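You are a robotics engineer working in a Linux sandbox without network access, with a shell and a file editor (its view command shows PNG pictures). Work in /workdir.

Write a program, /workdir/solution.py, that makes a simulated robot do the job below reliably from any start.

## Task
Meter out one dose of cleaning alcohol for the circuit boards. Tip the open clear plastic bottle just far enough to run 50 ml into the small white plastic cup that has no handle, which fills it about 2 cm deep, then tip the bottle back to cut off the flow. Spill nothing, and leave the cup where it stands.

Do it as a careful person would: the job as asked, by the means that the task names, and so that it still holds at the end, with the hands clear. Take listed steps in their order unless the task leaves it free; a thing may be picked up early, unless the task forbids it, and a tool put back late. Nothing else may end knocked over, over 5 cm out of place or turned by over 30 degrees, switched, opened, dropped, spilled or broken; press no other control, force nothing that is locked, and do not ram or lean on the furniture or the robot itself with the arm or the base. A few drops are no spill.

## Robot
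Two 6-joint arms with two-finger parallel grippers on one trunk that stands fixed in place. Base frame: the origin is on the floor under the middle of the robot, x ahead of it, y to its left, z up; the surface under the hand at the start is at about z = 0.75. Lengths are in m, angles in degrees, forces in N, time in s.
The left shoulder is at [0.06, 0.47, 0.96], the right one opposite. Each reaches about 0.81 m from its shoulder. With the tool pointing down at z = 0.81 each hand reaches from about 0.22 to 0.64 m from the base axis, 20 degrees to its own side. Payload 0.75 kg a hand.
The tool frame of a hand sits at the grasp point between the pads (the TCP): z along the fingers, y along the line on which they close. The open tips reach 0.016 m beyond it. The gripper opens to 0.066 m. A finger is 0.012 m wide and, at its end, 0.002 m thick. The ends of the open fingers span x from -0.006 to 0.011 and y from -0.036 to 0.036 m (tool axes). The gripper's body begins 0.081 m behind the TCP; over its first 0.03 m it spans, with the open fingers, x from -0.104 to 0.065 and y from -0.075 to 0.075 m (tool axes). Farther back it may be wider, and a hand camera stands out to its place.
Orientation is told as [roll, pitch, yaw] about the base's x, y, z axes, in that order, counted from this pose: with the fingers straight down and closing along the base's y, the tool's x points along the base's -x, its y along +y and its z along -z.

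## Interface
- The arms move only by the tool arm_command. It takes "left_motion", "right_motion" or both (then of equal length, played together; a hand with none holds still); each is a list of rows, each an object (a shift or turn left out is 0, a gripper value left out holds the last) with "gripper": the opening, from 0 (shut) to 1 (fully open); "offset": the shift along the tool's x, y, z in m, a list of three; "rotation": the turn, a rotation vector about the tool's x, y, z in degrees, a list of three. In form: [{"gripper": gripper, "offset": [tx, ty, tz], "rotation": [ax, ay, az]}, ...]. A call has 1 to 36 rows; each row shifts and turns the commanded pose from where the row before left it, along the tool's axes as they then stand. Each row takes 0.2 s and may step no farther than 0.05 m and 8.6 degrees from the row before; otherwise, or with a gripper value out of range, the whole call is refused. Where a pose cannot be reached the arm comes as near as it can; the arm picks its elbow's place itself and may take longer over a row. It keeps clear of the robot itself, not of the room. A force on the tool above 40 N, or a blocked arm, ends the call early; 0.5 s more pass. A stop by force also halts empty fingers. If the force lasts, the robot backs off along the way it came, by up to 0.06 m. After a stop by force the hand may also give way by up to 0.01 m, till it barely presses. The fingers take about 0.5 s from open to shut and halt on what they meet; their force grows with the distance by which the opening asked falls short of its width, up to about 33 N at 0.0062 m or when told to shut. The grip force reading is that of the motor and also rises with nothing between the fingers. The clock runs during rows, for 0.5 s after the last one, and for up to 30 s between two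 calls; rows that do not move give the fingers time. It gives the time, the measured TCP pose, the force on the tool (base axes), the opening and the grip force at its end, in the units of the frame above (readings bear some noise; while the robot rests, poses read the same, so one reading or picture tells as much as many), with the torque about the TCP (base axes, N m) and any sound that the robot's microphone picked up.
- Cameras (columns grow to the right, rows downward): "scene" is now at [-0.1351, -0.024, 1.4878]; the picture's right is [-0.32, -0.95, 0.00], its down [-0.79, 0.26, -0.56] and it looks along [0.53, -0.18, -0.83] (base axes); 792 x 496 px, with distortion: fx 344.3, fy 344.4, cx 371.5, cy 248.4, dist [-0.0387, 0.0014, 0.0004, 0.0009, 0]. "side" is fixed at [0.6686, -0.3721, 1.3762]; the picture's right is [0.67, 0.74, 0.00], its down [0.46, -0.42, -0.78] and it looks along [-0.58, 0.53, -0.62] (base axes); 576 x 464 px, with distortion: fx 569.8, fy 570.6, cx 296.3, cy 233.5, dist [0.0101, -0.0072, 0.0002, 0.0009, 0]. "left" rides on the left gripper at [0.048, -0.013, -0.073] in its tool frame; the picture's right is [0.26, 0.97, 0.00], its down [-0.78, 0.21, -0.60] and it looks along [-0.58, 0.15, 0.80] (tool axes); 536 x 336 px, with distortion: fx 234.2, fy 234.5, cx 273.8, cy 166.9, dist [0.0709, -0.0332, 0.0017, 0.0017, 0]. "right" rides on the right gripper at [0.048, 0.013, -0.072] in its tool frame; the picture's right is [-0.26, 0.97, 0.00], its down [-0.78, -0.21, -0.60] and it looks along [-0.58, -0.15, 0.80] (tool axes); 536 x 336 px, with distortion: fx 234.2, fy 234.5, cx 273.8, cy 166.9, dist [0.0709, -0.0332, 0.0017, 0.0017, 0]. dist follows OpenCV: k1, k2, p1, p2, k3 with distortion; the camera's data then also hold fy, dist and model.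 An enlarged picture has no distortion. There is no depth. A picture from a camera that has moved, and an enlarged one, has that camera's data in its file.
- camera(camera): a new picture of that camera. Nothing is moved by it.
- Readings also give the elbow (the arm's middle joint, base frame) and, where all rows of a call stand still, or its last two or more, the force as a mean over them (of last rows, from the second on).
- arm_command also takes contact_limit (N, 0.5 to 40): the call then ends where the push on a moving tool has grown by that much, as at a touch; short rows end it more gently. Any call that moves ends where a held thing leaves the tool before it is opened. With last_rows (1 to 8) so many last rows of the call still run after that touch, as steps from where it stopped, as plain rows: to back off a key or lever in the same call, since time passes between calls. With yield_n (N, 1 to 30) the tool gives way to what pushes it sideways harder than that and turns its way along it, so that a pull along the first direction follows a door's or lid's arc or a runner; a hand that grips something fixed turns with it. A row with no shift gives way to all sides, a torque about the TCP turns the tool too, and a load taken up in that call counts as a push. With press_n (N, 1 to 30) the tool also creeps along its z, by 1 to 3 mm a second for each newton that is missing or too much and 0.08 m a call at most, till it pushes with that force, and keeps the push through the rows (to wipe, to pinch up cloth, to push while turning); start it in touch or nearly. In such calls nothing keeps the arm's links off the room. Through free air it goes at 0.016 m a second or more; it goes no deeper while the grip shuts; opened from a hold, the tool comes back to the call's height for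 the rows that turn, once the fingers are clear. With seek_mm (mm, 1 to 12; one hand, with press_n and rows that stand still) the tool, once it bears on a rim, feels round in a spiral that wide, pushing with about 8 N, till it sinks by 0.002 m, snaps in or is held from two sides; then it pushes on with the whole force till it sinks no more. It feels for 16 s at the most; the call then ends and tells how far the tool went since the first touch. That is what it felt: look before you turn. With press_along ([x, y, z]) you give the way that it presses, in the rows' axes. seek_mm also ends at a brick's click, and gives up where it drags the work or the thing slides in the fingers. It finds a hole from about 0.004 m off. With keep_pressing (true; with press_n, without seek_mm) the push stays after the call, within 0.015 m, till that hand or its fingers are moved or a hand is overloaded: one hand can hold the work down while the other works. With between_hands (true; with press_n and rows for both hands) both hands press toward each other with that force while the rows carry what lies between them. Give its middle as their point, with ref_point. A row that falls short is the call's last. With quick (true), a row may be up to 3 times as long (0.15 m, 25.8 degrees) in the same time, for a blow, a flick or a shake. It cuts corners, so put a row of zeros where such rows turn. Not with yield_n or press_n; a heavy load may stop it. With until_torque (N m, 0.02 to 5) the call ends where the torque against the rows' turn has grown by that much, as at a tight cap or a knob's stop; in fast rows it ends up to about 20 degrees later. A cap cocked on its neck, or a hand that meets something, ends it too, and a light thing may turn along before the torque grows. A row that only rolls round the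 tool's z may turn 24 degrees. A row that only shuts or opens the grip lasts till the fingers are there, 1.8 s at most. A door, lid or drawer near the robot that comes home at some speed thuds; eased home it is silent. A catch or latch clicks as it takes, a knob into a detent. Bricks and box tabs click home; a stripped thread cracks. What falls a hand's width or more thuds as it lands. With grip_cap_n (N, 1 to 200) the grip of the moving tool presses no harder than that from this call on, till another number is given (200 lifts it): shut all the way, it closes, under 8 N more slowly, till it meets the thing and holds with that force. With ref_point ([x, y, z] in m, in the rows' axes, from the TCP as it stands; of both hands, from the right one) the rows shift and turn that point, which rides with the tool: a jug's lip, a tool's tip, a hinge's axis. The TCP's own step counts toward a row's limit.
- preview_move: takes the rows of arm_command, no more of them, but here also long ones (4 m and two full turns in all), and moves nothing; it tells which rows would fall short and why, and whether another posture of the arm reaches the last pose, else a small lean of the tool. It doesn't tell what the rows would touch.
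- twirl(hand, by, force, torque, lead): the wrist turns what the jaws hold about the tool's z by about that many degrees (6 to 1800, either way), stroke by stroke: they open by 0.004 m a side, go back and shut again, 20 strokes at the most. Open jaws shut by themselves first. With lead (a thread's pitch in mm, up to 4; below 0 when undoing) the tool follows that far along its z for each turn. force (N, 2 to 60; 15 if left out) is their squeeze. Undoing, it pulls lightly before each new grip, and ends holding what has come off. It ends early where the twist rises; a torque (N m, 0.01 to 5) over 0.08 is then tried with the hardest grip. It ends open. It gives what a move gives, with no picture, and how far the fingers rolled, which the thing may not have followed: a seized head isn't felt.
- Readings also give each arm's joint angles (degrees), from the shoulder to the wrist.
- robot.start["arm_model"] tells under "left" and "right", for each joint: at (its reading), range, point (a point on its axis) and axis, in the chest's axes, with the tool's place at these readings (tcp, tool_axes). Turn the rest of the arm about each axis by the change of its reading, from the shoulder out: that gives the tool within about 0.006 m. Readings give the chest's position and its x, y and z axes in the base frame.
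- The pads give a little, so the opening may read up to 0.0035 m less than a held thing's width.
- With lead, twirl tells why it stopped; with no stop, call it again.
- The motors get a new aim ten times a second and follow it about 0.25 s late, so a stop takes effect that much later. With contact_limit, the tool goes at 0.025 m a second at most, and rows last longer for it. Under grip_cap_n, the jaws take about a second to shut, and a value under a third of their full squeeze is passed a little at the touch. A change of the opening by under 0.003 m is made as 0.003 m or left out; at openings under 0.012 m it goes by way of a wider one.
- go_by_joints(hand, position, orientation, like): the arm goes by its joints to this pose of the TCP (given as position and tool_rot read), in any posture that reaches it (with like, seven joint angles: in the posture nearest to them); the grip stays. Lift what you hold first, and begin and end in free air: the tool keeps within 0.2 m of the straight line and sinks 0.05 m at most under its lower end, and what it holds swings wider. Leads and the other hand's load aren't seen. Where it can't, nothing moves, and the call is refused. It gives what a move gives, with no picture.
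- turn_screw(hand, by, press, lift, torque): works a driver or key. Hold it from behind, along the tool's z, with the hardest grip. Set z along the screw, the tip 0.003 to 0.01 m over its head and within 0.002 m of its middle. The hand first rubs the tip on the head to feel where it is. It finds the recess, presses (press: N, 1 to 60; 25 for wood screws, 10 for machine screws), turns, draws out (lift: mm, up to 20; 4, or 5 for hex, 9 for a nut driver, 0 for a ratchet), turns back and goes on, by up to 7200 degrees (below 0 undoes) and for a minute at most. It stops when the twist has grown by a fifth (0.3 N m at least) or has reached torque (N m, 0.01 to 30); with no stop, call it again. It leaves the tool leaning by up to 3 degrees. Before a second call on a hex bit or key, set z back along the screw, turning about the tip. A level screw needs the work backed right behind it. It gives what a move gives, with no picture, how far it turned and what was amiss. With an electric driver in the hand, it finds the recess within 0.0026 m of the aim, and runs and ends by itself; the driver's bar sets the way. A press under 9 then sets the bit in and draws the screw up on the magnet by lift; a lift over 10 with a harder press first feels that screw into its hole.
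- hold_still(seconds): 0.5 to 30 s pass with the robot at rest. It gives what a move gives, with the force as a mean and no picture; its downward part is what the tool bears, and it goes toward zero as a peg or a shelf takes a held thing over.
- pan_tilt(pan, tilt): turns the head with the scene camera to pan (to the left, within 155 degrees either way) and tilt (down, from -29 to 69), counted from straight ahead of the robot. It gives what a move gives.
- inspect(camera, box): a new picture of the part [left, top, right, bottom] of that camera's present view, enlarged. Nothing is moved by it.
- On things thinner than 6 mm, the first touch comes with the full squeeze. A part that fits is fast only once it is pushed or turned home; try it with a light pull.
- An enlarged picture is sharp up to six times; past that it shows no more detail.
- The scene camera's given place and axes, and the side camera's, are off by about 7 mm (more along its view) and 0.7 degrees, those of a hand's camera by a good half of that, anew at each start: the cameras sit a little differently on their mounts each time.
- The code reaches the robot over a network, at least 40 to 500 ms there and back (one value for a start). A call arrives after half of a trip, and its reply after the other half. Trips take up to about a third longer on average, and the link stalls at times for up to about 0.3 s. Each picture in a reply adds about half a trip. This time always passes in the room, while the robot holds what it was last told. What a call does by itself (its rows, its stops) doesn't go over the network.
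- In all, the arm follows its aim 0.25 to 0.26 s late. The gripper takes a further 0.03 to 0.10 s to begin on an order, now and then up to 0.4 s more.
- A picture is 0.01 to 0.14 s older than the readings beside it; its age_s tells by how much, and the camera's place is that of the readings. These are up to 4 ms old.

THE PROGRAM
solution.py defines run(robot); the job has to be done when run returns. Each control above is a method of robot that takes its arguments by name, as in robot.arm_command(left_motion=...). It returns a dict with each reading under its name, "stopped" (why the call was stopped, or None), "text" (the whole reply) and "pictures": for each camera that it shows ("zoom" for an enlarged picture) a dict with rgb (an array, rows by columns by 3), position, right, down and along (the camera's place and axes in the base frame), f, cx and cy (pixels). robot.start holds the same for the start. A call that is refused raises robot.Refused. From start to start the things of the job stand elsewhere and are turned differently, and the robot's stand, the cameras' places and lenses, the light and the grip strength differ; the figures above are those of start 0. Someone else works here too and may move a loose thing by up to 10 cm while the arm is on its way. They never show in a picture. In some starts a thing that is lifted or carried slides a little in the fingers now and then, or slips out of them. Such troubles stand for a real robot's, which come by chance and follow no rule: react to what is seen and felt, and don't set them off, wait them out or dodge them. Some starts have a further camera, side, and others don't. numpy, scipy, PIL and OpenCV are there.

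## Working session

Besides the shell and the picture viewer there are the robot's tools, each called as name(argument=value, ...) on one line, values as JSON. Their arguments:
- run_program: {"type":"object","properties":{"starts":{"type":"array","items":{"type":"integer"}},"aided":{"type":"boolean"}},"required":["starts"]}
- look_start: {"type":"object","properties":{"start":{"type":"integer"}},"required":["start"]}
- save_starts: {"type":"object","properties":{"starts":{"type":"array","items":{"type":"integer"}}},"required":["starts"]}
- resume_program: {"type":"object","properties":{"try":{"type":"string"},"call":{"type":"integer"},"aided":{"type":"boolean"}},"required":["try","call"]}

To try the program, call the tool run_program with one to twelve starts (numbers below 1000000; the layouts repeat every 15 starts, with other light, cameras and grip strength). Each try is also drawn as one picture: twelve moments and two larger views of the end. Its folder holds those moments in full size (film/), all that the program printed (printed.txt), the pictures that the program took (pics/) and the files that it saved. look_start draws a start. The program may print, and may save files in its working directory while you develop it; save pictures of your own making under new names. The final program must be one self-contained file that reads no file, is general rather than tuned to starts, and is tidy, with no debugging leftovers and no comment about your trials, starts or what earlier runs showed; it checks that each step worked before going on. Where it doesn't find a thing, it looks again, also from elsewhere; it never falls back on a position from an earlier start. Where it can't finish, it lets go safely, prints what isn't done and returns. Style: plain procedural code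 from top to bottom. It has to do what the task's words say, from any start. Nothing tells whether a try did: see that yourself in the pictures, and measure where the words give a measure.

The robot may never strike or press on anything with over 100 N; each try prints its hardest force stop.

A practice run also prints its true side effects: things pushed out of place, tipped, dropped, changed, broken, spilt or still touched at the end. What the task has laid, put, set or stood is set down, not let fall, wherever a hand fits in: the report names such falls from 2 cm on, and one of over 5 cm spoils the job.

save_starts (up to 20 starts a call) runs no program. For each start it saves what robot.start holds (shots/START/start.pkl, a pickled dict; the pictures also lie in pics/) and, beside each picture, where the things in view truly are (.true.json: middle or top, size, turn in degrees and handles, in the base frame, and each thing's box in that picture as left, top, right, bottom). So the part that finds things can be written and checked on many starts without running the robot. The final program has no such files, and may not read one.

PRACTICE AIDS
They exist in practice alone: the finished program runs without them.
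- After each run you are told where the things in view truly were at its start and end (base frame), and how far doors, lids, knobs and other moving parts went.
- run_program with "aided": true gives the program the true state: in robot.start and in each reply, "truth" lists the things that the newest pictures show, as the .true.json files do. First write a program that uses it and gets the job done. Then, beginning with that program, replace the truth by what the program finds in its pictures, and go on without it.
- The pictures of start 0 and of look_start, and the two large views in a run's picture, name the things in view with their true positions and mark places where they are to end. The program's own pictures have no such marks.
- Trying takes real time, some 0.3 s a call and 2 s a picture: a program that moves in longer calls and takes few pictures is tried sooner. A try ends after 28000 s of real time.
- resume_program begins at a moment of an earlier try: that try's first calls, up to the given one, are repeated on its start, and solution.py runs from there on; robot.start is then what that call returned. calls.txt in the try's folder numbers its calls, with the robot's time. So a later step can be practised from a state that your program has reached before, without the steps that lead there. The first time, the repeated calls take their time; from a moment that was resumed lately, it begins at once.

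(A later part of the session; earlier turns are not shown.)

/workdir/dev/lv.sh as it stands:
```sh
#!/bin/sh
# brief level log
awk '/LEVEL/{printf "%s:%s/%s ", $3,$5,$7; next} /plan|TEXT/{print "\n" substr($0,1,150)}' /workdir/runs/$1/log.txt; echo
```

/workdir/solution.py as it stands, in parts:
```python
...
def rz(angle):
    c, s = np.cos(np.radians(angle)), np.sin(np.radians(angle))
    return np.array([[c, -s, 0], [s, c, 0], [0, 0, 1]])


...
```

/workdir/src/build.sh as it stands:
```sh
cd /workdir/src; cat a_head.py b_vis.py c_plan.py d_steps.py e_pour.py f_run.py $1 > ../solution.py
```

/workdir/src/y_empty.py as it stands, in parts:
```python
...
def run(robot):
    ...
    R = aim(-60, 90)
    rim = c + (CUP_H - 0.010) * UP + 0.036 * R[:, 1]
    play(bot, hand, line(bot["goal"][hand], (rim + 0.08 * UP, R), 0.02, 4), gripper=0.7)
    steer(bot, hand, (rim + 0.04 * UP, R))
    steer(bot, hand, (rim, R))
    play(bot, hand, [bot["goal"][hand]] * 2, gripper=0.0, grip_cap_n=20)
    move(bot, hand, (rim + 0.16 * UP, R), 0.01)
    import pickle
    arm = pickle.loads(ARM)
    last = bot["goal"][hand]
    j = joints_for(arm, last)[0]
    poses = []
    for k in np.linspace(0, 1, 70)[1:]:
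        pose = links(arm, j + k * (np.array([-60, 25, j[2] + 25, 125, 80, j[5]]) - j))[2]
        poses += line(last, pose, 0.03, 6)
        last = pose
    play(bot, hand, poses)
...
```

View /workdir/runs/019_start109/film.png

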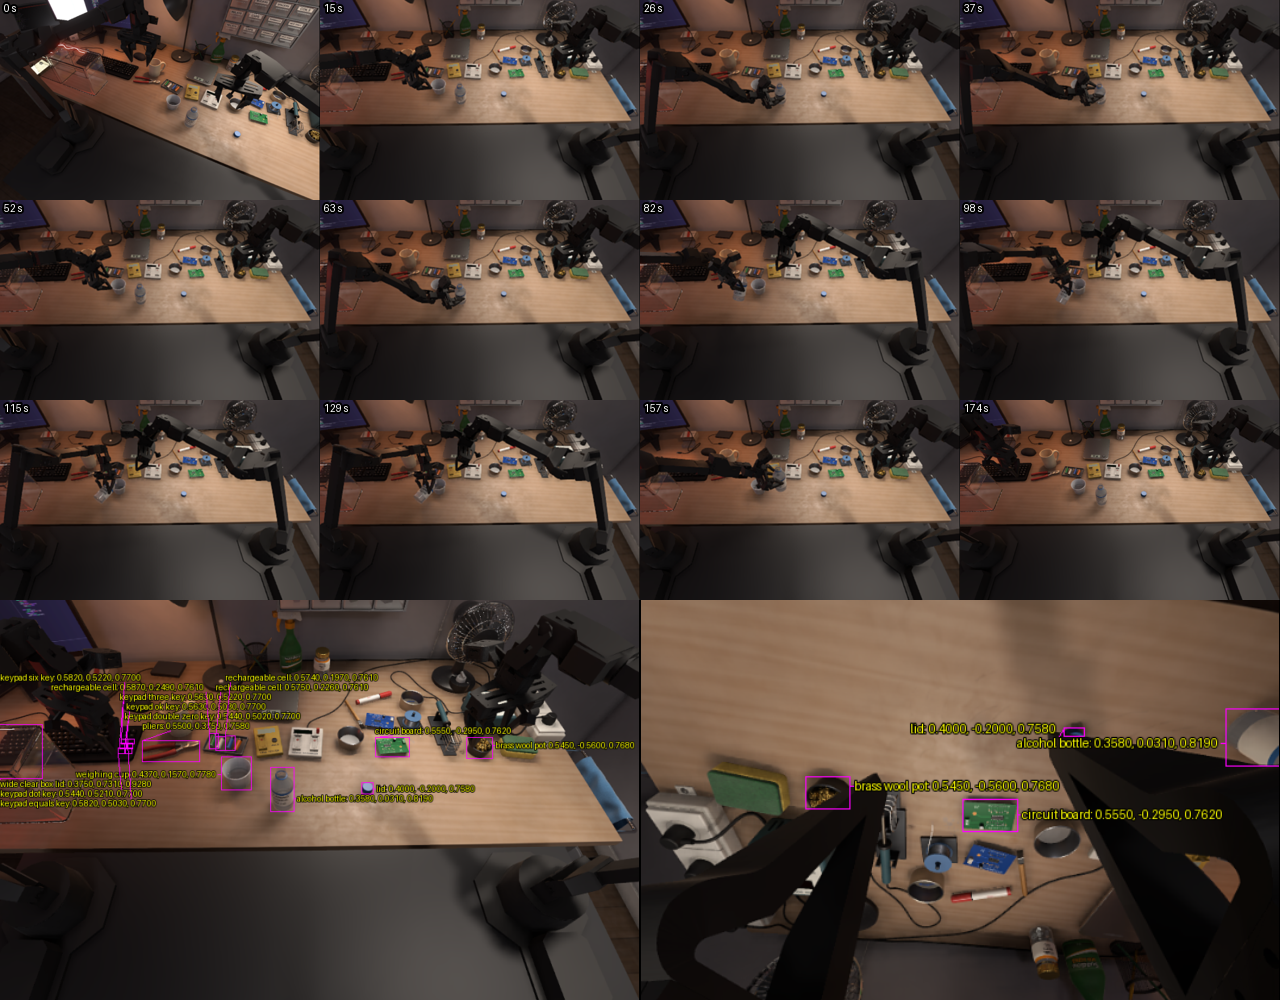

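```bash
cd /workdir; for r in 106 112 100 109 103 110; do echo == $r; sh dev/lv.sh 019_start$r | sed 's/[0-9]*:[5-7][0-9].00\/0.00([0-9.]*) //g' | cut -c1-1200; done; tail -3 runs/019_start109/calls.txt | cut -c1-200
```

```text
== 106

 10.1 plan {'hand': 'left', 'azimuth': -90, 'toward': -30, 'twist': 45, 'spare': 0.032}
27:80.00/0.00(0.3) 29:81.00/0.00(0.3) 31:82.00/0.00(0.3) 33:83.00/0.00(0.3) 35:84.00/0.00(0.3) 37:85.00/0.00(0.3) 39:86.00/0.00(0.3) 41:87.00/0.00(0.3) 43:88.00/0.00(0.3) 45:89.00/0.00(0.3) 47:90.00/0.00(0.3) 49:91.00/5.75(1.8) 51:92.00/9.25(0.9) 53:93.00/11.75(2.5) 55:93.93/14.00(2.4) 57:94.61/15.50(2.9) 59:95.13/17.50(2.3) 61:95.42/18.00(3.0) 63:95.67/19.00(2.3) 65:95.92/20.25(2.0) 69:80.92/21.00(3.6) 
== 112

 10.2 plan {'hand': 'right', 'azimuth': 10, 'toward': -30, 'twist': -60, 'spare': 0.032}
28:80.00/0.00(0.4) 30:81.00/0.00(0.4) 32:82.00/0.00(0.4) 34:83.00/0.00(0.4) 36:84.00/0.00(0.4) 38:85.00/0.00(0.4) 40:86.00/0.00(0.4) 42:87.00/0.00(0.4) 44:88.00/0.00(0.4) 46:89.00/0.00(0.4) 48:90.00/0.00(0.9) 50:91.00/7.50(1.4) 52:92.00/10.75(1.4) 54:93.00/12.25(1.5) 56:93.87/15.25(1.6) 58:94.42/17.25(1.4) 60:94.74/18.25(1.5) 62:94.99/18.75(1.4) 64:95.24/19.50(1.5) 66:95.49/20.00(1.8) 70:80.49/21.50(2.4) 
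== 100

  9.7 plan {'hand': 'left', 'azimuth': -70, 'toward': -45, 'twist': 30, 'spare': 0.032}
28:80.00/0.00(0.4) 30:81.00/0.00(0.3) 32:82.00/0.00(0.3) 34:83.00/0.00(0.3) 36:84.00/0.00(0.3) 38:85.00/0.00(0.3) 40:86.00/0.00(0.3) 42:87.00/0.00(0.3) 44:88.00/6.75(1.1) 46:89.00/7.50(1.6) 48:90.00/11.00(1.8) 50:91.00/13.75(1.9) 52:91.71/16.25(1.7) 54:92.14/17.50(1.8) 56:92.43/19.75(2.2) 60:77.43/22.00(4.1) 
== 109

  9.0 plan {'hand': 'left', 'azimuth': -70, 'toward': -30, 'twist': 30, 'spare': 0.032}

 46.0 plan {'hand': 'left', 'azimuth': -70, 'toward': -30, 'twist': 30, 'spare': 0.032}
31:80.00/0.00(0.4) 33:81.00/0.00(0.4) 35:82.00/0.00(0.4) 37:83.00/0.00(0.4) 39:84.00/0.00(0.4) 41:85.00/0.00(0.4) 43:86.00/0.00(0.4) 45:87.00/0.00(0.4) 47:88.00/0.00(0.4) 49:89.00/0.00(0.4) 51:90.00/0.00(0.4) 53:91.00/0.00(0.4) 55:92.00/0.00(0.7) 59:78.00/13.50(2.2) 61:84.00/13.75(1.6) 63:86.00/13.75(1.7) 65:88.00/13.50(1.7) 67:90.00/13.50(1.5) 69:90.93/13.75(1.6) 71:91.86/13.50(1.5) 73:92.80/13.50(1.4) 75:93.73/14.00(1.4) 77:94.66/16.00(1.4) 79:95.12/17.50(1.1) 81:95.41/18.75(1.2) 83:95.66/19.75(1.6) 87:80.66/20.50(2.3) 
== 103

 13.2 plan {'hand': 'right', 'azimuth': 60, 'toward': 135, 'twist': 30, 'spare': 0.032}
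31:80.00/0.00(0.5) 33:81.00/0.00(0.6) 35:82.00/0.00(0.5) 37:83.00/0.00(0.5) 39:84.00/0.00(0.5) 41:85.00/0.00(0.5) 43:86.00/0.00(0.6) 45:87.00/0.00(0.5) 47:88.00/0.00(0.5) 49:89.00/0.00(0.7) 51:90.00/6.25(3.9) 53:91.00/9.00(5.7) 55:92.00/12.00(4.0) 57:92.90/14.75(3.7) 59:93.50/16.75(2.5) 61:93.88/17.25(4.4) 63:94.19/17.75(3.5) 65:94.45/18.50(4.2) 67:94.70/19.75(3.7) 71:79.70/21.25(2.5) 
== 110

 11.5 plan {'hand': 'right', 'azimuth': 60, 'toward': 135, 'twist': 30, 'spare': 0.032}
30:80.00/0.00(0.4) 32:81.00/0.00(0.4) 34:82.00/0.00(0.4) 36:83.00/0.00(0.4) 38:84.00/0.00(0.5) 40:85.00/0.00(0.4) 42:86.00/0.00(0.4) 44:87.00/0.00(0.5) 46:88.00/0.00(0.4) 48:89.00/0.00(0.4) 50:90.00/0.00(0.4) 52:91.00/6.50(2.7) 54:92.00/9.50(3.1) 56:93.00/12.25(2.4) 58:93.87/13.75(2.9) 60:94.58/16.75(1.3) 62:94.96/18.25(1.9) 64:95.21/18.75(2.0) 66:95.46/21.25(1.5) 70:80.46/22.25(1.4) 
234 172.1 s camera
235 173.0 s inspect
236 173.8 s inspect
```

```bash
cd /workdir/src; cp ../solution.py /tmp/sol_dbg_019.py; cat a_head.py y_empty.py > ../solution.py; tail -2 ../runs/019_start106/calls.txt; tail -2 ../runs/019_start110/calls.txt; tail -2 ../runs/019_start100/calls.txt
```

```text
158 154.8 s inspect
159 155.9 s inspect
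167 128.7 s inspect
168 129.5 s inspect
151 141.9 s inspect
152 142.8 s inspect
```

resume_program(try="019_start109", call=236, aided=true)

```text
start 109: the program crashed; ended at 189 s after 7 calls; force stops 0; side effects: weigh cup was pushed out of place; weigh cup is still touched; picture: runs/020_start109/film.png
truly, at the start (base frame, m): alcohol bottle middle [0.365, 0.036, 0.819], turned -110.0 degrees; weighing cup middle [0.437, 0.157, 0.778], turned 42.0 degrees; lid middle [0.4, -0.2, 0.758], turned -90.0 degrees; cell charger middle [0.575, -0.035, 0.764], turned -95.0 degrees; charger switch middle [0.61, -0.072, 0.774], turned to -0.0 degrees (shut 0.0, open 40.0); steel dish middle [0.582, -0.17, 0.766], turned -90.0 degrees; test button middle [0.577, 0.061, 0.769], slid to -0.0 (shut 0.0, open 0.003); cell tester middle [0.582, 0.082, 0.764], turned -81.0 degrees; circuit board middle [0.555, -0.295, 0.762], turned -86.0 degrees; rechargeable cell middle [0.567, 0.173, 0.761], turned -106.0 degrees; rechargeable cell middle [0.574, 0.197, 0.761], turned -100.0 degrees; kitchen scale tare button middle [0.7, 0.021, 0.769], slid to -0.0 (shut 0.0, open 0.002); pliers middle [0.55, 0.375, 0.758], turned -76.0 degrees; cell tray middle [0.576, 0.211, 0.755], turned -101.0 degrees; rechargeable cell middle [0.575, 0.226, 0.761], turned -104.0 degrees
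truly, at the end (base frame, m): alcohol bottle middle [0.358, 0.031, 0.819], turned -114.0 degrees; weighing cup middle [0.436, 0.163, 0.925], turned 34.0 degrees; tester bay spring contact middle [0.542, 0.094, 0.772], slid to -0.0 (shut 0.0, open 0.002); rechargeable cell middle [0.567, 0.173, 0.761], turned -106.0 degrees; rechargeable cell middle [0.574, 0.197, 0.761], turned -100.0 degrees; rechargeable cell middle [0.575, 0.226, 0.761], turned -104.0 degrees; cell tray middle [0.576, 0.211, 0.755], turned -101.0 degrees; rechargeable cell middle [0.587, 0.249, 0.761], turned -97.0 degrees; cell tester middle [0.582, 0.082, 0.764], turned -81.0 degrees; test button middle [0.577, 0.061, 0.769], slid to -0.0 (shut 0.0, open 0.003); pliers middle [0.55, 0.375, 0.758], turned -76.0 degrees; cell charger middle [0.575, -0.035, 0.764], turned -95.0 degrees; mug middle [0.66, 0.35, 0.797], turned -50.0 degrees; kitchen scale tare button middle [0.7, 0.021, 0.769], slid to -0.0 (shut 0.0, open 0.002); charger switch middle [0.61, -0.072, 0.774], turned to -0.0 degrees (shut 0.0, open 40.0); lid middle [0.4, -0.2, 0.758], turned -90.0 degrees
truly, parts that move: charger switch turns from 0 (shut) to 40 (open) degrees: -0 at the start, -0 to -0 on the way, -0 at the end; test button slides from 0 (shut) to 3 (open) mm: -0 at the start, -0 to -0 on the way, -0 at the end; kitchen scale tare button slides from 0 (shut) to 2 (open) mm: -0 at the start, -0 to -0 on the way, -0 at the end; keypad double zero key slides from 0 (shut) to 3 (open) mm: -0 at the start, -0 to -0 on the way, -0 at the end; keypad dot key slides from 0 (shut) to 3 (open) mm: -0 at the start, -0 to -0 on the way, -0 at the end; keypad ok key slides from 0 (shut) to 3 (open) mm: -0 at the start, -0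 to -0 on the way, -0 at the end; keypad three key slides from 0 (shut) to 3 (open) mm: -0 at the start, -0 to -0 on the way, -0 at the end; keypad zero key slides from 0 (shut) to 3 (open) mm: -0 at the start, -0 to -0 on the way, -0 at the end
{'name': 'weighing cup', 'centre': [0.437, 0.157, 0.778], 'size': [0.08, 0.078, 0.056], 'yaw': 42.0, 'tilt': 0, 'foot_top_z': [0.75, 0.806]}
Traceback (most recent call last):
  File "solution.py", line 219, in run
    j = joints_for(arm, last)[0]
        ~~~~~~~~~~^^^^^^^^^^^
  File "solution.py", line 138, in joints_for
    kink = np.radians(max(arm["raise"] - arm["most lift"] - rise, 0))
                                         ~~~^^^^^^^^^^^^^
KeyError: 'most lift'
```

```bash
cd /workdir/src; sed -i 's/    arm = pickle.loads(ARM)/    arm = dict(pickle.loads(ARM), **{"most lift": 90.0})/' y_empty.py; cat a_head.py y_empty.py > ../solution.py
```

```text
(no output)
```

resume_program(try="019_start109", call=236, aided=true)

```text
start 109: the program ran to its end; ended at 211 s after 11 calls; force stops 0; side effects: weigh cup tipped; spilled 46 ml or g; weigh cup was pushed out of place; weigh cup is still touched; something was spilt; picture: runs/021_start109/film.png
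truly, at the start (base frame, m): alcohol bottle middle [0.365, 0.036, 0.819], turned -110.0 degrees; weighing cup middle [0.437, 0.157, 0.778], turned 42.0 degrees; lid middle [0.4, -0.2, 0.758], turned -90.0 degrees; cell charger middle [0.575, -0.035, 0.764], turned -95.0 degrees; charger switch middle [0.61, -0.072, 0.774], turned to -0.0 degrees (shut 0.0, open 40.0); steel dish middle [0.582, -0.17, 0.766], turned -90.0 degrees; test button middle [0.577, 0.061, 0.769], slid to -0.0 (shut 0.0, open 0.003); cell tester middle [0.582, 0.082, 0.764], turned -81.0 degrees; circuit board middle [0.555, -0.295, 0.762], turned -86.0 degrees; rechargeable cell middle [0.567, 0.173, 0.761], turned -106.0 degrees; rechargeable cell middle [0.574, 0.197, 0.761], turned -100.0 degrees; kitchen scale tare button middle [0.7, 0.021, 0.769], slid to -0.0 (shut 0.0, open 0.002); pliers middle [0.55, 0.375, 0.758], turned -76.0 degrees; cell tray middle [0.576, 0.211, 0.755], turned -101.0 degrees; rechargeable cell middle [0.575, 0.226, 0.761], turned -104.0 degrees
truly, at the end (base frame, m): alcohol bottle middle [0.358, 0.031, 0.819], turned -114.0 degrees; weighing cup middle [0.501, 0.136, 1.152], turned -111.0 degrees; lid middle [0.4, -0.2, 0.758], turned -90.0 degrees; tester bay spring contact middle [0.542, 0.094, 0.772], slid to -0.0 (shut 0.0, open 0.002); circuit board middle [0.555, -0.295, 0.762], turned -86.0 degrees; test button middle [0.577, 0.061, 0.769], slid to -0.0 (shut 0.0, open 0.003); cell tester middle [0.582, 0.082, 0.764], turned -81.0 degrees; rechargeable cell middle [0.567, 0.173, 0.761], turned -106.0 degrees; rechargeable cell middle [0.574, 0.197, 0.761], turned -100.0 degrees; rechargeable cell middle [0.575, 0.226, 0.761], turned -104.0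 degrees; cell tray middle [0.576, 0.211, 0.755], turned -101.0 degrees; brass wool pot middle [0.545, -0.56, 0.768], turned -90.0 degrees; cell charger middle [0.575, -0.035, 0.764], turned -95.0 degrees; rechargeable cell middle [0.587, 0.249, 0.761], turned -97.0 degrees; charger switch middle [0.61, -0.072, 0.774], turned to -0.0 degrees (shut 0.0, open 40.0); iron rest middle [0.609, -0.47, 0.778], turned -90.0 degrees
truly, parts that move: charger switch turns from 0 (shut) to 40 (open) degrees: -0 at the start, -0 to -0 on the way, -0 at the end; test button slides from 0 (shut) to 3 (open) mm: -0 at the start, -0 to -0 on the way, -0 at the end; kitchen scale tare button slides from 0 (shut) to 2 (open) mm: -0 at the start, -0 to -0 on the way, -0 at the end; keypad double zero key slides from 0 (shut) to 3 (open) mm: -0 at the start, -0 to -0 on the way, -0 at the end; keypad dot key slides from 0 (shut) to 3 (open) mm: -0 at the start, -0 to -0 on the way, -0 at the end; keypad ok key slides from 0 (shut) to 3 (open) mm: -0 at the start, -0 to -0 on the way, -0 at the end; keypad three key slides from 0 (shut) to 3 (open) mm: -0 at the start, -0 to -0 on the way, -0 at the end; keypad zero key slides from 0 (shut) to 3 (open) mm: -0 at the start, -0 to -0 on the way, -0 at the end
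{'name': 'weighing cup', 'centre': [0.437, 0.157, 0.778], 'size': [0.08, 0.078, 0.056], 'yaw': 42.0, 'tilt': 0, 'foot_top_z': [0.75, 0.806]}
[0.89789776 0.06024851 0.43606161]
[{'name': 'weighing cup', 'centre': [0.501, 0.136, 1.152], 'size': [0.08, 0.078, 0.056], 'yaw': -111.0, 'tilt': 118, 'foot_top_z': [1.09, 1.213]}]
```

```bash
cd /workdir/src; cat > z_move.py <<'EOF'

# TEST: the first look is out of date, as if a thing had been moved after it
_ft, _cp = find_things, check_places
_M = {'n': 0}
def find_things(bot):
    b, c = _ft(bot); _M['n'] += 1
    if _M['n'] > 1: return b, c
    rng = np.random.default_rng(int(bot['robot'].start['pictures']['scene']['rgb'].sum()))
    which = rng.integers(2); _M['skip'] = rng.random() < 0.75
    while True:
        d = rz(rng.uniform(0, 360))[:, 0] * rng.uniform(0.03, 0.1)
        nb, nc = (b + d, c) if which else (b, c + d)
        if np.linalg.norm(nb - nc) > 0.13 and all(0.28 < p[0] < 0.5 and abs(p[1]) < 0.27 for p in (nb, nc)): break
    print('STALE', 'bottle' if which else 'cup', d * 1000, 'scene check skipped' if _M['skip'] else '')
    return nb, nc
def check_places(bot, plan):
    if _M['n'] > 1 or not _M['skip']: _cp(bot, plan)
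EOF
sh build.sh "dbg.py z_move.py"; tail -5 ../solution.py; grep -h watch ../runs/01[789]*/log.txt
```

```text
        if np.linalg.norm(nb - nc) > 0.13 and all(0.28 < p[0] < 0.5 and abs(p[1]) < 0.27 for p in (nb, nc)): break
    print('STALE', 'bottle' if which else 'cup', d * 1000, 'scene check skipped' if _M['skip'] else '')
    return nb, nc
def check_places(bot, plan):
    if _M['n'] > 1 or not _M['skip']: _cp(bot, plan)
 52.8 watch turn [-1.6  1.4  0. ] off [17.6 -0.6 -0.9] 0.96
 92.0 watch turn [-0.1  1.8  0. ] off [30.4 17.1 -0.3] 0.95
 55.0 watch turn [-0.3 -1.4  0. ] off [-19.2 -16.2   4. ] 0.97
 48.1 watch turn [-1.4  0.4  0. ] off [-0.5  1.4  4.9] 0.94
 45.1 watch turn [-0.8 -3.3  0. ] off [-4.1 -1.8  2.1] 0.95
 42.8 watch turn [0.2 0.1 0. ] off [0.7 5.7 0. ] 0.94
 46.0 watch turn [-1.5  0.9  0. ] off [ 0.9 16.4 -5. ] 0.84
 52.7 watch turn [-4.3  3.1  0. ] off [ -9.4  36.3 -16.3] 0.86
149.2 watch turn [-0.   1.8  0. ] off [30.2 16.8  0. ] 0.95
 58.2 watch turn [-0.3 -1.4  0. ] off [-19.4 -16.1   4. ] 0.98
 51.4 watch turn [-0.6 -0.7  0. ] off [-14.1   3.2   4.3] 0.95
 44.5 watch turn [-3.5 -4.3  0. ] off [-3.6 -4.3  5.6] 0.94
 50.0 watch turn [-2.4  0.9  0. ] off [20.9 13.9 18.8] 0.93
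 59.9 watch turn [ 2.3 -1.7  0. ] off [-29.3  -3.4   7.7] 0.91
 46.0 watch turn [ 1.4 -3.6  0. ] off [-17.3  -6.9  -4.2] 0.91
 76.6 watch turn [-1.4  0.4  0. ] off [-2.1  0.1  6.3] 0.92
 43.6 watch turn [-0.2 -1.9  0. ] off [-10.9  12.9   4.5] 0.86
 48.5 watch turn [0.3 1.2 0. ] off [-9.2  7.1 -7.7] 0.89
```

run_program(starts=[0,1,2,3,4,6,8,9], aided=true)

```text
start 0: the program ran to its end; ended at 135 s after 161 calls; force stops 0; side effects: none; picture: runs/022_start0/film.png
truly, at the start (base frame, m): alcohol bottle middle [0.4, -0.102, 0.819], turned 129.0 degrees; weighing cup middle [0.35, 0.078, 0.778], turned 63.0 degrees; lid middle [0.4, -0.3, 0.758], turned -90.0 degrees; tester bay spring contact middle [0.542, -0.006, 0.772], slid to -0.0 (shut 0.0, open 0.002); rechargeable cell middle [0.567, 0.073, 0.761], turned -106.0 degrees; cell charger middle [0.575, -0.135, 0.764], turned -95.0 degrees; rechargeable cell middle [0.575, 0.127, 0.761], turned -104.0 degrees; rechargeable cell middle [0.574, 0.097, 0.761], turned -100.0 degrees; test button middle [0.577, -0.039, 0.769], slid to -0.0 (shut 0.0, open 0.003); cell tray middle [0.576, 0.112, 0.755], turned -101.0 degrees; rechargeable cell middle [0.587, 0.15, 0.761], turned -97.0 degrees; pliers middle [0.55, 0.275, 0.758], turned -76.0 degrees; cell tester middle [0.582, -0.018, 0.764], turned -81.0 degrees; charger switch middle [0.61, -0.172, 0.774], turned to -0.0 degrees (shut 0.0, open 40.0); steel dish middle [0.582, -0.27, 0.766], turned -90.0 degrees; mug middle [0.66, 0.25, 0.797], turned -50.0 degrees
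truly, at the end (base frame, m): alcohol bottle middle [0.401, -0.101, 0.819], turned 129.0 degrees; weighing cup middle [0.35, 0.078, 0.778], turned 63.0 degrees; wide clear box lid middle [0.375, 0.631, 0.928], turned -89.0 degrees; lid middle [0.4, -0.3, 0.758], turned -90.0 degrees; wide clear box middle [0.374, 0.631, 0.85], turned -89.0 degrees; keypad double zero key middle [0.544, 0.402, 0.77], slid to -0.0 (shut 0.0, open 0.003); keypad dot key middle [0.544, 0.421, 0.77], slid to -0.0 (shut 0.0, open 0.003); keypad zero key middle [0.543, 0.45, 0.77], slid to -0.0 (shut 0.0, open 0.003); circuit board middle [0.555, -0.395, 0.762], turned -86.0 degrees; pliers middle [0.55, 0.275, 0.758], turned -76.0 degrees; keypad ok key middle [0.563, 0.403, 0.77], slid to -0.0 (shut 0.0, open 0.003); keypad three key middle [0.563, 0.422, 0.77], slid to -0.0 (shut 0.0, open 0.003); forward arrow key middle [0.543, 0.483, 0.77], slid to -0.0 (shut 0.0, open 0.003); keypad two key middle [0.563, 0.441, 0.77], slid to -0.0 (shut 0.0, open 0.003); keypad one key middle [0.562, 0.46, 0.77], slid to -0.0 (shut 0.0, open 0.003); down arrow key middle [0.543, 0.502, 0.77], slid to -0.0 (shut 0.0, open 0.003)
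truly, parts that move: tester bay spring contact slides from 0 (shut) to 2 (open) mm: -0 at the start, -0 to -0 on the way, -0 at the end; test button slides from 0 (shut) to 3 (open) mm: -0 at the start, -0 to -0 on the way, -0 at the end; charger switch turns from 0 (shut) to 40 (open) degrees: -0 at the start, -0 to -0 on the way, -0 at the end; keypad double zero key slides from 0 (shut) to 3 (open) mm: -0 at the start, -0 to -0 on the way, -0 at the end; keypad dot key slides from 0 (shut) to 3 (open) mm: -0 at the start, -0 to -0 on the way, -0 at the end; keypad zero key slides from 0 (shut) to 3 (open) mm: -0 at the start, -0 to -0 on the way, -0 at the end; keypad ok key slides from 0 (shut) to 3 (open) mm: -0 at the start, -0 to -0 on the way, -0 at the end; keypad three key slides from 0 (shut) to 3 (open) mm: -0 at the start, -0 to -0 on the way, -0 at the end
STALE bottle [27.1 32.7  0. ] scene check skipped
Starting over: the bottle has been moved.
Done: the cup holds about 49 ml, and the bottle stands in its place.

start 1: the program ran to its end; ended at 276 s after 225 calls; force stops 0; side effects: none; picture: runs/022_start1/film.png
truly, at the start (base frame, m): alcohol bottle middle [0.298, -0.096, 0.819], turned 33.0 degrees; weighing cup middle [0.377, 0.072, 0.778], turned -98.0 degrees; lid middle [0.4, -0.2, 0.758], turned -90.0 degrees; test button middle [0.577, 0.061, 0.769], slid to -0.0 (shut 0.0, open 0.003); cell charger middle [0.575, -0.035, 0.764], turned -95.0 degrees; rechargeable cell middle [0.567, 0.173, 0.761], turned -106.0 degrees; cell tester middle [0.582, 0.082, 0.764], turned -81.0 degrees; steel dish middle [0.582, -0.17, 0.766], turned -90.0 degrees; rechargeable cell middle [0.574, 0.197, 0.761], turned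 -100.0 degrees
truly, at the end (base frame, m): alcohol bottle middle [0.299, -0.104, 0.819], turned 42.0 degrees; weighing cup middle [0.377, 0.072, 0.778], turned -98.0 degrees; lid middle [0.4, -0.2, 0.758], turned -90.0 degrees; pliers middle [0.55, 0.375, 0.758], turned -76.0 degrees; circuit board middle [0.555, -0.295, 0.762], turned -86.0 degrees; wide clear box lid middle [0.375, 0.731, 0.928], turned -89.0 degrees; keypad double zero key middle [0.544, 0.502, 0.77], slid to -0.0 (shut 0.0, open 0.003); keypad dot key middle [0.544, 0.521, 0.77], slid to -0.0 (shut 0.0, open 0.003); keypad ok key middle [0.563, 0.503, 0.77], slid to -0.0 (shut 0.0, open 0.003); keypad three key middle [0.563, 0.522, 0.77], slid to -0.0 (shut 0.0, open 0.003); keypad zero key middle [0.544, 0.55, 0.77], slid to -0.0 (shut 0.0, open 0.003); rechargeable cell middle [0.575, 0.226, 0.761], turned -104.0 degrees; rechargeable cell middle [0.587, 0.249, 0.761], turned -97.0 degrees; keypad equals key middle [0.582, 0.503, 0.77], slid to -0.0 (shut 0.0, open 0.003); brass wool pot middle [0.545, -0.56, 0.768], turned -90.0 degrees; rechargeable cell middle [0.574, 0.197, 0.761], turned -100.0 degrees
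truly, parts that move: test button slides from 0 (shut) to 3 (open) mm: -0 at the start, -0 to -0 on the way, -0 at the end; keypad double zero key slides from 0 (shut) to 3 (open) mm: -0 at the start, -0 to -0 on the way, -0 at the end; keypad dot key slides from 0 (shut) to 3 (open) mm: -0 at the start, -0 to -0 on the way, -0 at the end; keypad ok key slides from 0 (shut) to 3 (open) mm: -0 at the start, -0 to -0 on the way, -0 at the end; keypad three key slides from 0 (shut) to 3 (open) mm: -0 at the start, -0 to -0 on the way, -0 at the end; keypad zero key slides from 0 (shut) to 3 (open) mm: -0 at the start, -0 to -0 on the way, -0 at the end; keypad equals key slides from 0 (shut) to 3 (open) mm: -0 at the start, -0 to -0 on the way, -0 at the end; keypad two key slides from 0 (shut) to 3 (open) mm: -0 at the start, -0 to -0 on the way, -0 at the end
STALE cup [81.7 15.5  0. ] scene check skipped
Starting over: the cup is not where it was.
Starting over: the left arm was stopped (stopped in row 12 (left hand): the held thing left the tool; the commanded pose is now the measured one).
Done: the cup holds about 48 ml, and the bottle stands in its place.

start 2: the program ran to its end; ended at 256 s after 195 calls; force stops 0; side effects: none; picture: runs/022_start2/film.png
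truly, at the start (base frame, m): alcohol bottle middle [0.447, -0.116, 0.819], turned 52.0 degrees; weighing cup middle [0.285, 0.119, 0.778], turned 157.0 degrees; lid middle [0.4, -0.2, 0.758], turned -90.0 degrees; rechargeable cell middle [0.567, 0.173, 0.761], turned -106.0 degrees; rechargeable cell middle [0.574, 0.197, 0.761], turned -100.0 degrees; rechargeable cell middle [0.575, 0.226, 0.761], turned -104.0 degrees; steel dish middle [0.582, -0.17, 0.766], turned -90.0 degrees; cell tray middle [0.576, 0.211, 0.755], turned -101.0 degrees; rechargeable cell middle [0.587, 0.249, 0.761], turned -97.0 degrees; cell charger middle [0.575, -0.035, 0.764], turned -95.0 degrees; circuit board middle [0.555, -0.295, 0.762], turned -86.0 degrees; charger switch middle [0.61, -0.072, 0.774], turned to -0.0 degrees (shut 0.0, open 40.0); test button middle [0.577, 0.061, 0.769], slid to -0.0 (shut 0.0, open 0.003); cell tester middle [0.582, 0.082, 0.764], turned -81.0 degrees; pliers middle [0.55, 0.375, 0.758], turned -76.0 degrees; mug middle [0.66, 0.35, 0.797], turned -50.0 degrees
truly, at the end (base frame, m): alcohol bottle middle [0.477, -0.088, 0.819], turned 44.0 degrees; weighing cup middle [0.285, 0.119, 0.778], turned 157.0 degrees; lid middle [0.4, -0.2, 0.758], turned -90.0 degrees; pliers middle [0.55, 0.375, 0.758], turned -76.0 degrees; wide clear box lid middle [0.375, 0.731, 0.928], turned -89.0 degrees; circuit board middle [0.555, -0.295, 0.762], turned -86.0 degrees; keypad double zero key middle [0.544, 0.502, 0.77], slid to -0.0 (shut 0.0, open 0.003); keypad dot key middle [0.544, 0.521, 0.77], slid to -0.0 (shut 0.0, open 0.003); keypad ok key middle [0.563, 0.503, 0.77], slid to -0.0 (shut 0.0, open 0.003); keypad three key middle [0.563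, 0.522, 0.77], slid to -0.0 (shut 0.0, open 0.003); keypad zero key middle [0.544, 0.55, 0.77], slid to -0.0 (shut 0.0, open 0.003); rechargeable cell middle [0.575, 0.226, 0.761], turned -104.0 degrees; rechargeable cell middle [0.587, 0.249, 0.761], turned -97.0 degrees; keypad equals key middle [0.582, 0.503, 0.77], slid to -0.0 (shut 0.0, open 0.003); brass wool pot middle [0.545, -0.56, 0.768], turned -90.0 degrees; keypad six key middle [0.582, 0.522, 0.77], slid to -0.0 (shut 0.0, open 0.003)
truly, parts that move: charger switch turns from 0 (shut) to 40 (open) degrees: -0 at the start, -0 to -0 on the way, -0 at the end; test button slides from 0 (shut) to 3 (open) mm: -0 at the start, -0 to -0 on the way, -0 at the end; keypad double zero key slides from 0 (shut) to 3 (open) mm: -0 at the start, -0 to -0 on the way, -0 at the end; keypad dot key slides from 0 (shut) to 3 (open) mm: -0 at the start, -0 to -0 on the way, -0 at the end; keypad ok key slides from 0 (shut) to 3 (open) mm: -0 at the start, -0 to -0 on the way, -0 at the end; keypad three key slides from 0 (shut) to 3 (open) mm: -0 at the start, -0 to -0 on the way, -0 at the end; keypad zero key slides from 0 (shut) to 3 (open) mm: -0 at the start, -0 to -0 on the way, -0 at the end; keypad equals key slides from 0 (shut) to 3 (open) mm: -0 at the start, -0 to -0 on the way, -0 at the end
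STALE bottle [30.9 28.2  0. ] scene check skipped
Done: the cup holds about 48 ml, and the bottle stands in its place.

start 3: the program ran to its end; ended at 151 s after 167 calls; force stops 0; side effects: none; picture: runs/022_start3/film.png
truly, at the start (base frame, m): alcohol bottle middle [0.361, -0.04, 0.819], turned -159.0 degrees; weighing cup middle [0.449, 0.135, 0.778], turned 59.0 degrees; lid middle [0.4, -0.25, 0.758], turned -90.0 degrees; cell charger middle [0.575, -0.085, 0.764], turned -95.0 degrees; test button middle [0.577, 0.011, 0.769], slid to -0.0 (shut 0.0, open 0.003); cell tester middle [0.582, 0.032, 0.764], turned -81.0 degrees; charger switch middle [0.61, -0.122, 0.774], turned to -0.0 degrees (shut 0.0, open 40.0); steel dish middle [0.582, -0.22, 0.766], turned -90.0 degrees; rechargeable cell middle [0.567, 0.123, 0.761], turned -106.0 degrees; rechargeable cell middle [0.574, 0.147, 0.761], turned -100.0 degrees; rechargeable cell middle [0.575, 0.177, 0.761], turned -104.0 degrees; cell tray middle [0.576, 0.162, 0.755], turned -101.0 degrees; rechargeable cell middle [0.587, 0.2, 0.761], turned -97.0 degrees; pliers middle [0.55, 0.325, 0.758], turned -76.0 degrees; circuit board middle [0.555, -0.345, 0.762], turned -86.0 degrees; kitchen scale tare button middle [0.7, -0.029, 0.769], slid to -0.0 (shut 0.0, open 0.002)
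truly, at the end (base frame, m): alcohol bottle middle [0.361, -0.04, 0.819], turned -158.0 degrees; weighing cup middle [0.449, 0.135, 0.778], turned 59.0 degrees; lid middle [0.4, -0.25, 0.758], turned -90.0 degrees; wide clear box lid middle [0.375, 0.681, 0.928], turned -89.0 degrees; pliers middle [0.55, 0.325, 0.758], turned -76.0 degrees; circuit board middle [0.555, -0.345, 0.762], turned -86.0 degrees; keypad double zero key middle [0.544, 0.452, 0.77], slid to -0.0 (shut 0.0, open 0.003); keypad dot key middle [0.544, 0.471, 0.77], slid to -0.0 (shut 0.0, open 0.003); keypad ok key middle [0.563, 0.453, 0.77], slid to -0.0 (shut 0.0, open 0.003); keypad zero key middle [0.543, 0.5, 0.77], slid to -0.0 (shut 0.0, open 0.003); keypad three key middle [0.563, 0.472, 0.77], slid to -0.0 (shut 0.0, open 0.003); keypad two key middle [0.563, 0.491, 0.77], slid to -0.0 (shut 0.0, open 0.003); keypad equals key middle [0.582, 0.453, 0.77], slid to -0.0 (shut 0.0, open 0.003); wide clear box middle [0.374, 0.681, 0.85], turned -89.0 degrees; forward arrow key middle [0.543, 0.533, 0.77], slid to -0.0 (shut 0.0, open 0.003); keypad one key middle [0.562, 0.51, 0.77], slid to -0.0 (shut 0.0, open 0.003)
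truly, parts that move: test button slides from 0 (shut) to 3 (open) mm: -0 at the start, -0 to -0 on the way, -0 at the end; charger switch turns from 0 (shut) to 40 (open) degrees: -0 at the start, -0 to -0 on the way, -0 at the end; kitchen scale tare button slides from 0 (shut) to 2 (open) mm: -0 at the start, -0 to -0 on the way, -0 at the end; keypad double zero key slides from 0 (shut) to 3 (open) mm: -0 at the start, -0 to -0 on the way, -0 at the end; keypad dot key slides from 0 (shut) to 3 (open) mm: -0 at the start, -0 to -0 on the way, -0 at the end; keypad ok key slides from 0 (shut) to 3 (open) mm: -0 at the start, -0 to -0 on the way, -0 at the end; keypad zero key slides from 0 (shut) to 3 (open) mm: -0 at the start, -0 to -0 on the way, -0 at the end; keypad three key slides from 0 (shut) to 3 (open) mm: -0 at the start, -0 to -0 on the way, -0 at the end
STALE bottle [-63.9 -49.9   0. ] scene check skipped
Starting over: the bottle is not where it was.
Done: the cup holds about 49 ml, and the bottle stands in its place.

start 4: the program ran to its end; ended at 209 s after 203 calls; force stops 0; side effects: none; picture: runs/022_start4/film.png
truly, at the start (base frame, m): alcohol bottle middle [0.365, 0.036, 0.819], turned -110.0 degrees; weighing cup middle [0.437, 0.157, 0.778], turned 42.0 degrees; lid middle [0.4, -0.2, 0.758], turned -90.0 degrees; cell charger middle [0.575, -0.035, 0.764], turned -95.0 degrees; steel dish middle [0.582, -0.17, 0.766], turned -90.0 degrees; charger switch middle [0.61, -0.072, 0.774], turned to -0.0 degrees (shut 0.0, open 40.0); test button middle [0.577, 0.061, 0.769], slid to -0.0 (shut 0.0, open 0.003); circuit board middle [0.555, -0.295, 0.762], turned -86.0 degrees; cell tester middle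 [0.582, 0.082, 0.764], turned -81.0 degrees; rechargeable cell middle [0.567, 0.173, 0.761], turned -106.0 degrees; rechargeable cell middle [0.574, 0.197, 0.761], turned -100.0 degrees; kitchen scale tare button middle [0.7, 0.021, 0.769], slid to -0.0 (shut 0.0, open 0.002); circuit board middle [0.665, -0.275, 0.762], turned -103.0 degrees
truly, at the end (base frame, m): alcohol bottle middle [0.367, 0.032, 0.819], turned -110.0 degrees; weighing cup middle [0.437, 0.157, 0.778], turned 42.0 degrees; lid middle [0.4, -0.2, 0.758], turned -90.0 degrees; pliers middle [0.55, 0.375, 0.758], turned -76.0 degrees; circuit board middle [0.555, -0.295, 0.762], turned -86.0 degrees; wide clear box lid middle [0.375, 0.731, 0.928], turned -89.0 degrees; keypad double zero key middle [0.544, 0.502, 0.77], slid to -0.0 (shut 0.0, open 0.003); keypad dot key middle [0.544, 0.521, 0.77], slid to -0.0 (shut 0.0, open 0.003); keypad ok key middle [0.563, 0.503, 0.77], slid to -0.0 (shut 0.0, open 0.003); keypad three key middle [0.563, 0.522, 0.77], slid to -0.0 (shut 0.0, open 0.003); keypad zero key middle [0.543, 0.55, 0.77], slid to -0.0 (shut 0.0, open 0.003); rechargeable cell middle [0.575, 0.227, 0.761], turned -104.0 degrees; rechargeable cell middle [0.587, 0.25, 0.761], turned -97.0 degrees; brass wool pot middle [0.545, -0.56, 0.768], turned -90.0 degrees; keypad equals key middle [0.582, 0.503, 0.77], slid to -0.0 (shut 0.0, open 0.003); keypad two key middle [0.563, 0.541, 0.77], slid to -0.0 (shut 0.0, open 0.003)
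truly, parts that move: charger switch turns from 0 (shut) to 40 (open) degrees: -0 at the start, -0 to -0 on the way, -0 at the end; test button slides from 0 (shut) to 3 (open) mm: -0 at the start, -0 to -0 on the way, -0 at the end; kitchen scale tare button slides from 0 (shut) to 2 (open) mm: -0 at the start, -0 to -0 on the way, -0 at the end; keypad double zero key slides from 0 (shut) to 3 (open) mm: -0 at the start, -0 to -0 on the way, -0 at the end; keypad dot key slides from 0 (shut) to 3 (open) mm: -0 at the start, -0 to -0 on the way, -0 at the end; keypad ok key slides from 0 (shut) to 3 (open) mm: -0 at the start, -0 to -0 on the way, -0 at the end; keypad three key slides from 0 (shut) to 3 (open) mm: -0 at the start, -0 to -0 on the way, -0 at the end; keypad zero key slides from 0 (shut) to 3 (open) mm: -0 at the start, -0 to -0 on the way, -0 at the end
STALE cup [-55.6  55.3   0. ] scene check skipped
Starting over: the lip could not be lined up over the cup.
Done: the cup holds about 49 ml, and the bottle stands in its place.

start 6: the simulator could not run this start; take another

start 8: the program ran to its end; ended at 174 s after 162 calls; force stops 0; side effects: none; picture: runs/022_start8/film.png
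truly, at the start (base frame, m): alcohol bottle middle [0.312, -0.113, 0.819], turned 94.0 degrees; weighing cup middle [0.299, 0.157, 0.778], turned -153.0 degrees; rechargeable cell middle [0.517, 0.123, 0.761], turned -106.0 degrees; rechargeable cell middle [0.524, 0.147, 0.761], turned -100.0 degrees; rechargeable cell middle [0.525, 0.177, 0.761], turned -104.0 degrees; cell tray middle [0.526, 0.162, 0.755], turned -101.0 degrees; rechargeable cell middle [0.537, 0.2, 0.761], turned -97.0 degrees; test button middle [0.527, 0.011, 0.769], slid to -0.0 (shut 0.0, open 0.003); cell tester middle [0.532, 0.032, 0.764], turned -81.0 degrees; lid middle [0.35, -0.25, 0.758], turned -90.0 degrees; pliers middle [0.5, 0.325, 0.758], turned -76.0 degrees; mug middle [0.61, 0.3, 0.797], turned -50.0 degrees; cell charger middle [0.525, -0.085, 0.764], turned -95.0 degrees; charger switch middle [0.56, -0.122, 0.774], turned to -0.0 degrees (shut 0.0, open 40.0); steel dish middle [0.532, -0.22, 0.766], turned -90.0 degrees
truly, at the end (base frame, m): alcohol bottle middle [0.314, -0.112, 0.819], turned 85.0 degrees; weighing cup middle [0.299, 0.157, 0.778], turned -153.0 degrees; lid middle [0.35, -0.25, 0.758], turned -90.0 degrees; wide clear box lid middle [0.325, 0.681, 0.928], turned -89.0 degrees; pliers middle [0.5, 0.325, 0.758], turned -76.0 degrees; keypad double zero key middle [0.494, 0.452, 0.77], slid to -0.0 (shut 0.0, open 0.003); keypad dot key middle [0.494, 0.471, 0.77], slid to -0.0 (shut 0.0, open 0.003); circuit board middle [0.505, -0.345, 0.762], turned -86.0 degrees; keypad ok key middle [0.513, 0.453, 0.77], slid to -0.0 (shut 0.0, open 0.003); keypad zero key middle [0.493, 0.5, 0.77], slid to -0.0 (shut 0.0, open 0.003); keypad three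 key middle [0.513, 0.472, 0.77], slid to -0.0 (shut 0.0, open 0.003); keypad two key middle [0.513, 0.491, 0.77], slid to -0.0 (shut 0.0, open 0.003); keypad equals key middle [0.532, 0.453, 0.77], slid to -0.0 (shut 0.0, open 0.003); keypad six key middle [0.532, 0.472, 0.77], slid to -0.0 (shut 0.0, open 0.003); forward arrow key middle [0.493, 0.533, 0.77], slid to -0.0 (shut 0.0, open 0.003); keypad one key middle [0.512, 0.51, 0.77], slid to -0.0 (shut 0.0, open 0.003)
truly, parts that move: test button slides from 0 (shut) to 3 (open) mm: -0 at the start, -0 to -0 on the way, -0 at the end; charger switch turns from 0 (shut) to 40 (open) degrees: -0 at the start, -0 to -0 on the way, -0 at the end; keypad double zero key slides from 0 (shut) to 3 (open) mm: -0 at the start, -0 to -0 on the way, -0 at the end; keypad dot key slides from 0 (shut) to 3 (open) mm: -0 at the start, -0 to -0 on the way, -0 at the end; keypad ok key slides from 0 (shut) to 3 (open) mm: -0 at the start, -0 to -0 on the way, -0 at the end; keypad zero key slides from 0 (shut) to 3 (open) mm: -0 at the start, -0 to -0 on the way, -0 at the end; keypad three key slides from 0 (shut) to 3 (open) mm: -0 at the start, -0 to -0 on the way, -0 at the end; keypad two key slides from 0 (shut) to 3 (open) mm: -0 at the start, -0 to -0 on the way, -0 at the end
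STALE cup [ 10.1 -43.9   0. ] 
Starting over: the cup has been moved.
Done: the cup holds about 48 ml, and the bottle stands in its place.

start 9: the program ran to its end; ended at 130 s after 150 calls; force stops 0; side effects: none; picture: runs/022_start9/film.png
truly, at the start (base frame, m): alcohol bottle middle [0.391, -0.042, 0.819], turned 171.0 degrees; weighing cup middle [0.278, 0.11, 0.778], turned -57.0 degrees; lid middle [0.4, -0.2, 0.758], turned -90.0 degrees; steel dish middle [0.582, -0.17, 0.766], turned -90.0 degrees; cell charger middle [0.575, -0.035, 0.764], turned -95.0 degrees; circuit board middle [0.555, -0.295, 0.762], turned -86.0 degrees; charger switch middle [0.61, -0.072, 0.774], turned to -0.0 degrees (shut 0.0, open 40.0); test button middle [0.577, 0.061, 0.769], slid to -0.0 (shut 0.0, open 0.003); cell tester middle [0.582, 0.082, 0.764], turned -81.0 degrees; rechargeable cell middle [0.567, 0.173, 0.761], turned -106.0 degrees; rechargeable cell middle [0.574, 0.197, 0.761], turned -100.0 degrees; rechargeable cell middle [0.575, 0.226, 0.761], turned -104.0 degrees; cell tray middle [0.576, 0.211, 0.755], turned -101.0 degrees; rechargeable cell middle [0.587, 0.249, 0.761], turned -97.0 degrees; circuit board middle [0.665, -0.275, 0.762], turned -103.0 degrees
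truly, at the end (base frame, m): alcohol bottle middle [0.395, -0.044, 0.819], turned 172.0 degrees; weighing cup middle [0.278, 0.11, 0.778], turned -57.0 degrees; lid middle [0.4, -0.2, 0.758], turned -90.0 degrees; pliers middle [0.55, 0.375, 0.758], turned -76.0 degrees; wide clear box lid middle [0.375, 0.731, 0.928], turned -89.0 degrees; circuit board middle [0.555, -0.295, 0.762], turned -86.0 degrees; keypad double zero key middle [0.544, 0.502, 0.77], slid to -0.0 (shut 0.0, open 0.003); keypad dot key middle [0.544, 0.521, 0.77], slid to -0.0 (shut 0.0, open 0.003); keypad ok key middle [0.563, 0.503, 0.77], slid to -0.0 (shut 0.0, open 0.003); keypad three key middle [0.563, 0.522, 0.77], slid to -0.0 (shut 0.0, open 0.003); keypad zero key middle [0.544, 0.55, 0.77], slid to -0.0 (shut 0.0, open 0.003); rechargeable cell middle [0.575, 0.226, 0.761], turned -104.0 degrees; rechargeable cell middle [0.587, 0.249, 0.761], turned -97.0 degrees; keypad equals key middle [0.582, 0.503, 0.77], slid to -0.0 (shut 0.0, open 0.003); brass wool pot middle [0.545, -0.56, 0.768], turned -90.0 degrees; rechargeable cell middle [0.574, 0.197, 0.761], turned -100.0 degrees
truly, parts that move: charger switch turns from 0 (shut) to 40 (open) degrees: -0 at the start, -0 to -0 on the way, -0 at the end; test button slides from 0 (shut) to 3 (open) mm: -0 at the start, -0 to -0 on the way, -0 at the end; keypad double zero key slides from 0 (shut) to 3 (open) mm: -0 at the start, -0 to -0 on the way, -0 at the end; keypad dot key slides from 0 (shut) to 3 (open) mm: -0 at the start, -0 to -0 on the way, -0 at the end; keypad ok key slides from 0 (shut) to 3 (open) mm: -0 at the start, -0 to -0 on the way, -0 at the end; keypad three key slides from 0 (shut) to 3 (open) mm: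 -0 at the start, -0 to -0 on the way, -0 at the end; keypad zero key slides from 0 (shut) to 3 (open) mm: -0 at the start, -0 to -0 on the way, -0 at the end; keypad equals key slides from 0 (shut) to 3 (open) mm: -0 at the start, -0 to -0 on the way, -0 at the end
STALE cup [50.2 -0.9  0. ] scene check skipped
Done: the cup holds about 52 ml, and the bottle stands in its place.
```

```bash
cd /workdir; ls runs/022_start6 2>&1; tail -3 runs/022_start6/log.txt 2>&1; grep -h found runs/011_start6/log.txt | head -1; grep -h 'watch\|plan' runs/022_start{1,4,9}/log.txt | cut -c1-160; grep lip runs/022_start4/log.txt | head -8 | cut -c1-170
```

```text
log.txt
pics
printed.txt
solution.py
 10.7 on_table scene bottle_edges [ 239.2 -215.8  750. ] 0.68
 10.7 on_table scene cup_edges [283.3 104.1 750. ] 0.98
 10.7 found [ 239.2 -215.8  750. ] [283.3 104.1 750. ]
 10.8 found [ 239.3 -215.9  750. ] [283.4 104.1 750. ]
 11.4 plan {'hand': 'left', 'azimuth': -90, 'toward': -15, 'twist': 45, 'spare': 0.032}
 77.8 plan {'hand': 'left', 'azimuth': -90, 'toward': -45, 'twist': 30, 'spare': 0.032}
117.3 plan {'hand': 'left', 'azimuth': -90, 'toward': -45, 'twist': 30, 'spare': 0.032}
155.1 watch turn [ 1.2 -3.2  0. ] off [  3.1 -20.   -8.4] 0.98
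  9.5 plan {'hand': 'left', 'azimuth': -80, 'toward': -60, 'twist': 30, 'spare': 0.032}
 45.4 watch turn [0.1 0.  0. ] off [ 49.1 -42.2   0.5] 0.95
 86.9 plan {'hand': 'left', 'azimuth': -70, 'toward': -30, 'twist': 30, 'spare': 0.042}
121.1 watch turn [-1.3  0.4  0. ] off [-11.1  13.1   4.8] 0.98
  8.2 plan {'hand': 'left', 'azimuth': -100, 'toward': -90, 'twist': 30, 'spare': 0.032}
 42.0 watch turn [-1.6  0.4  0. ] off [-24.    4.6  11.5] 0.87
 49.6 lip 0 tilt 40.0 None 0.30 fix [0. 0. 0.] [0. 0. 0.] 37 None
 49.6 lip 1 tilt 40.0 None 0.35 fix [0. 0. 0.] [0. 0. 0.] 36 None
 49.6 lip 2 tilt 40.0 None 0.31 fix [0. 0. 0.] [0. 0. 0.] 36 None
 49.6 lip 3 tilt 40.0 None 0.34 fix [0. 0. 0.] [0. 0. 0.] 36 None
 49.6 lip 4 tilt 40.0 None 0.34 fix [0. 0. 0.] [0. 0. 0.] 36 None
 49.6 lip 5 tilt 40.0 None 0.35 fix [0. 0. 0.] [0. 0. 0.] 36 None
 49.6 lip 6 tilt 40.0 None 0.30 fix [0. 0. 0.] [0. 0. 0.] 36 None
125.3 lip 7 tilt 40.0 (array([-8.2, -3.2, -7.5]), array([ 3.1,  2. , -2.6])) 0.73 fix [0. 0. 0.] [0. 0. 0.] 38 ('ERR', array([-0.3, -4.2, -0.8]), '38.2')
```

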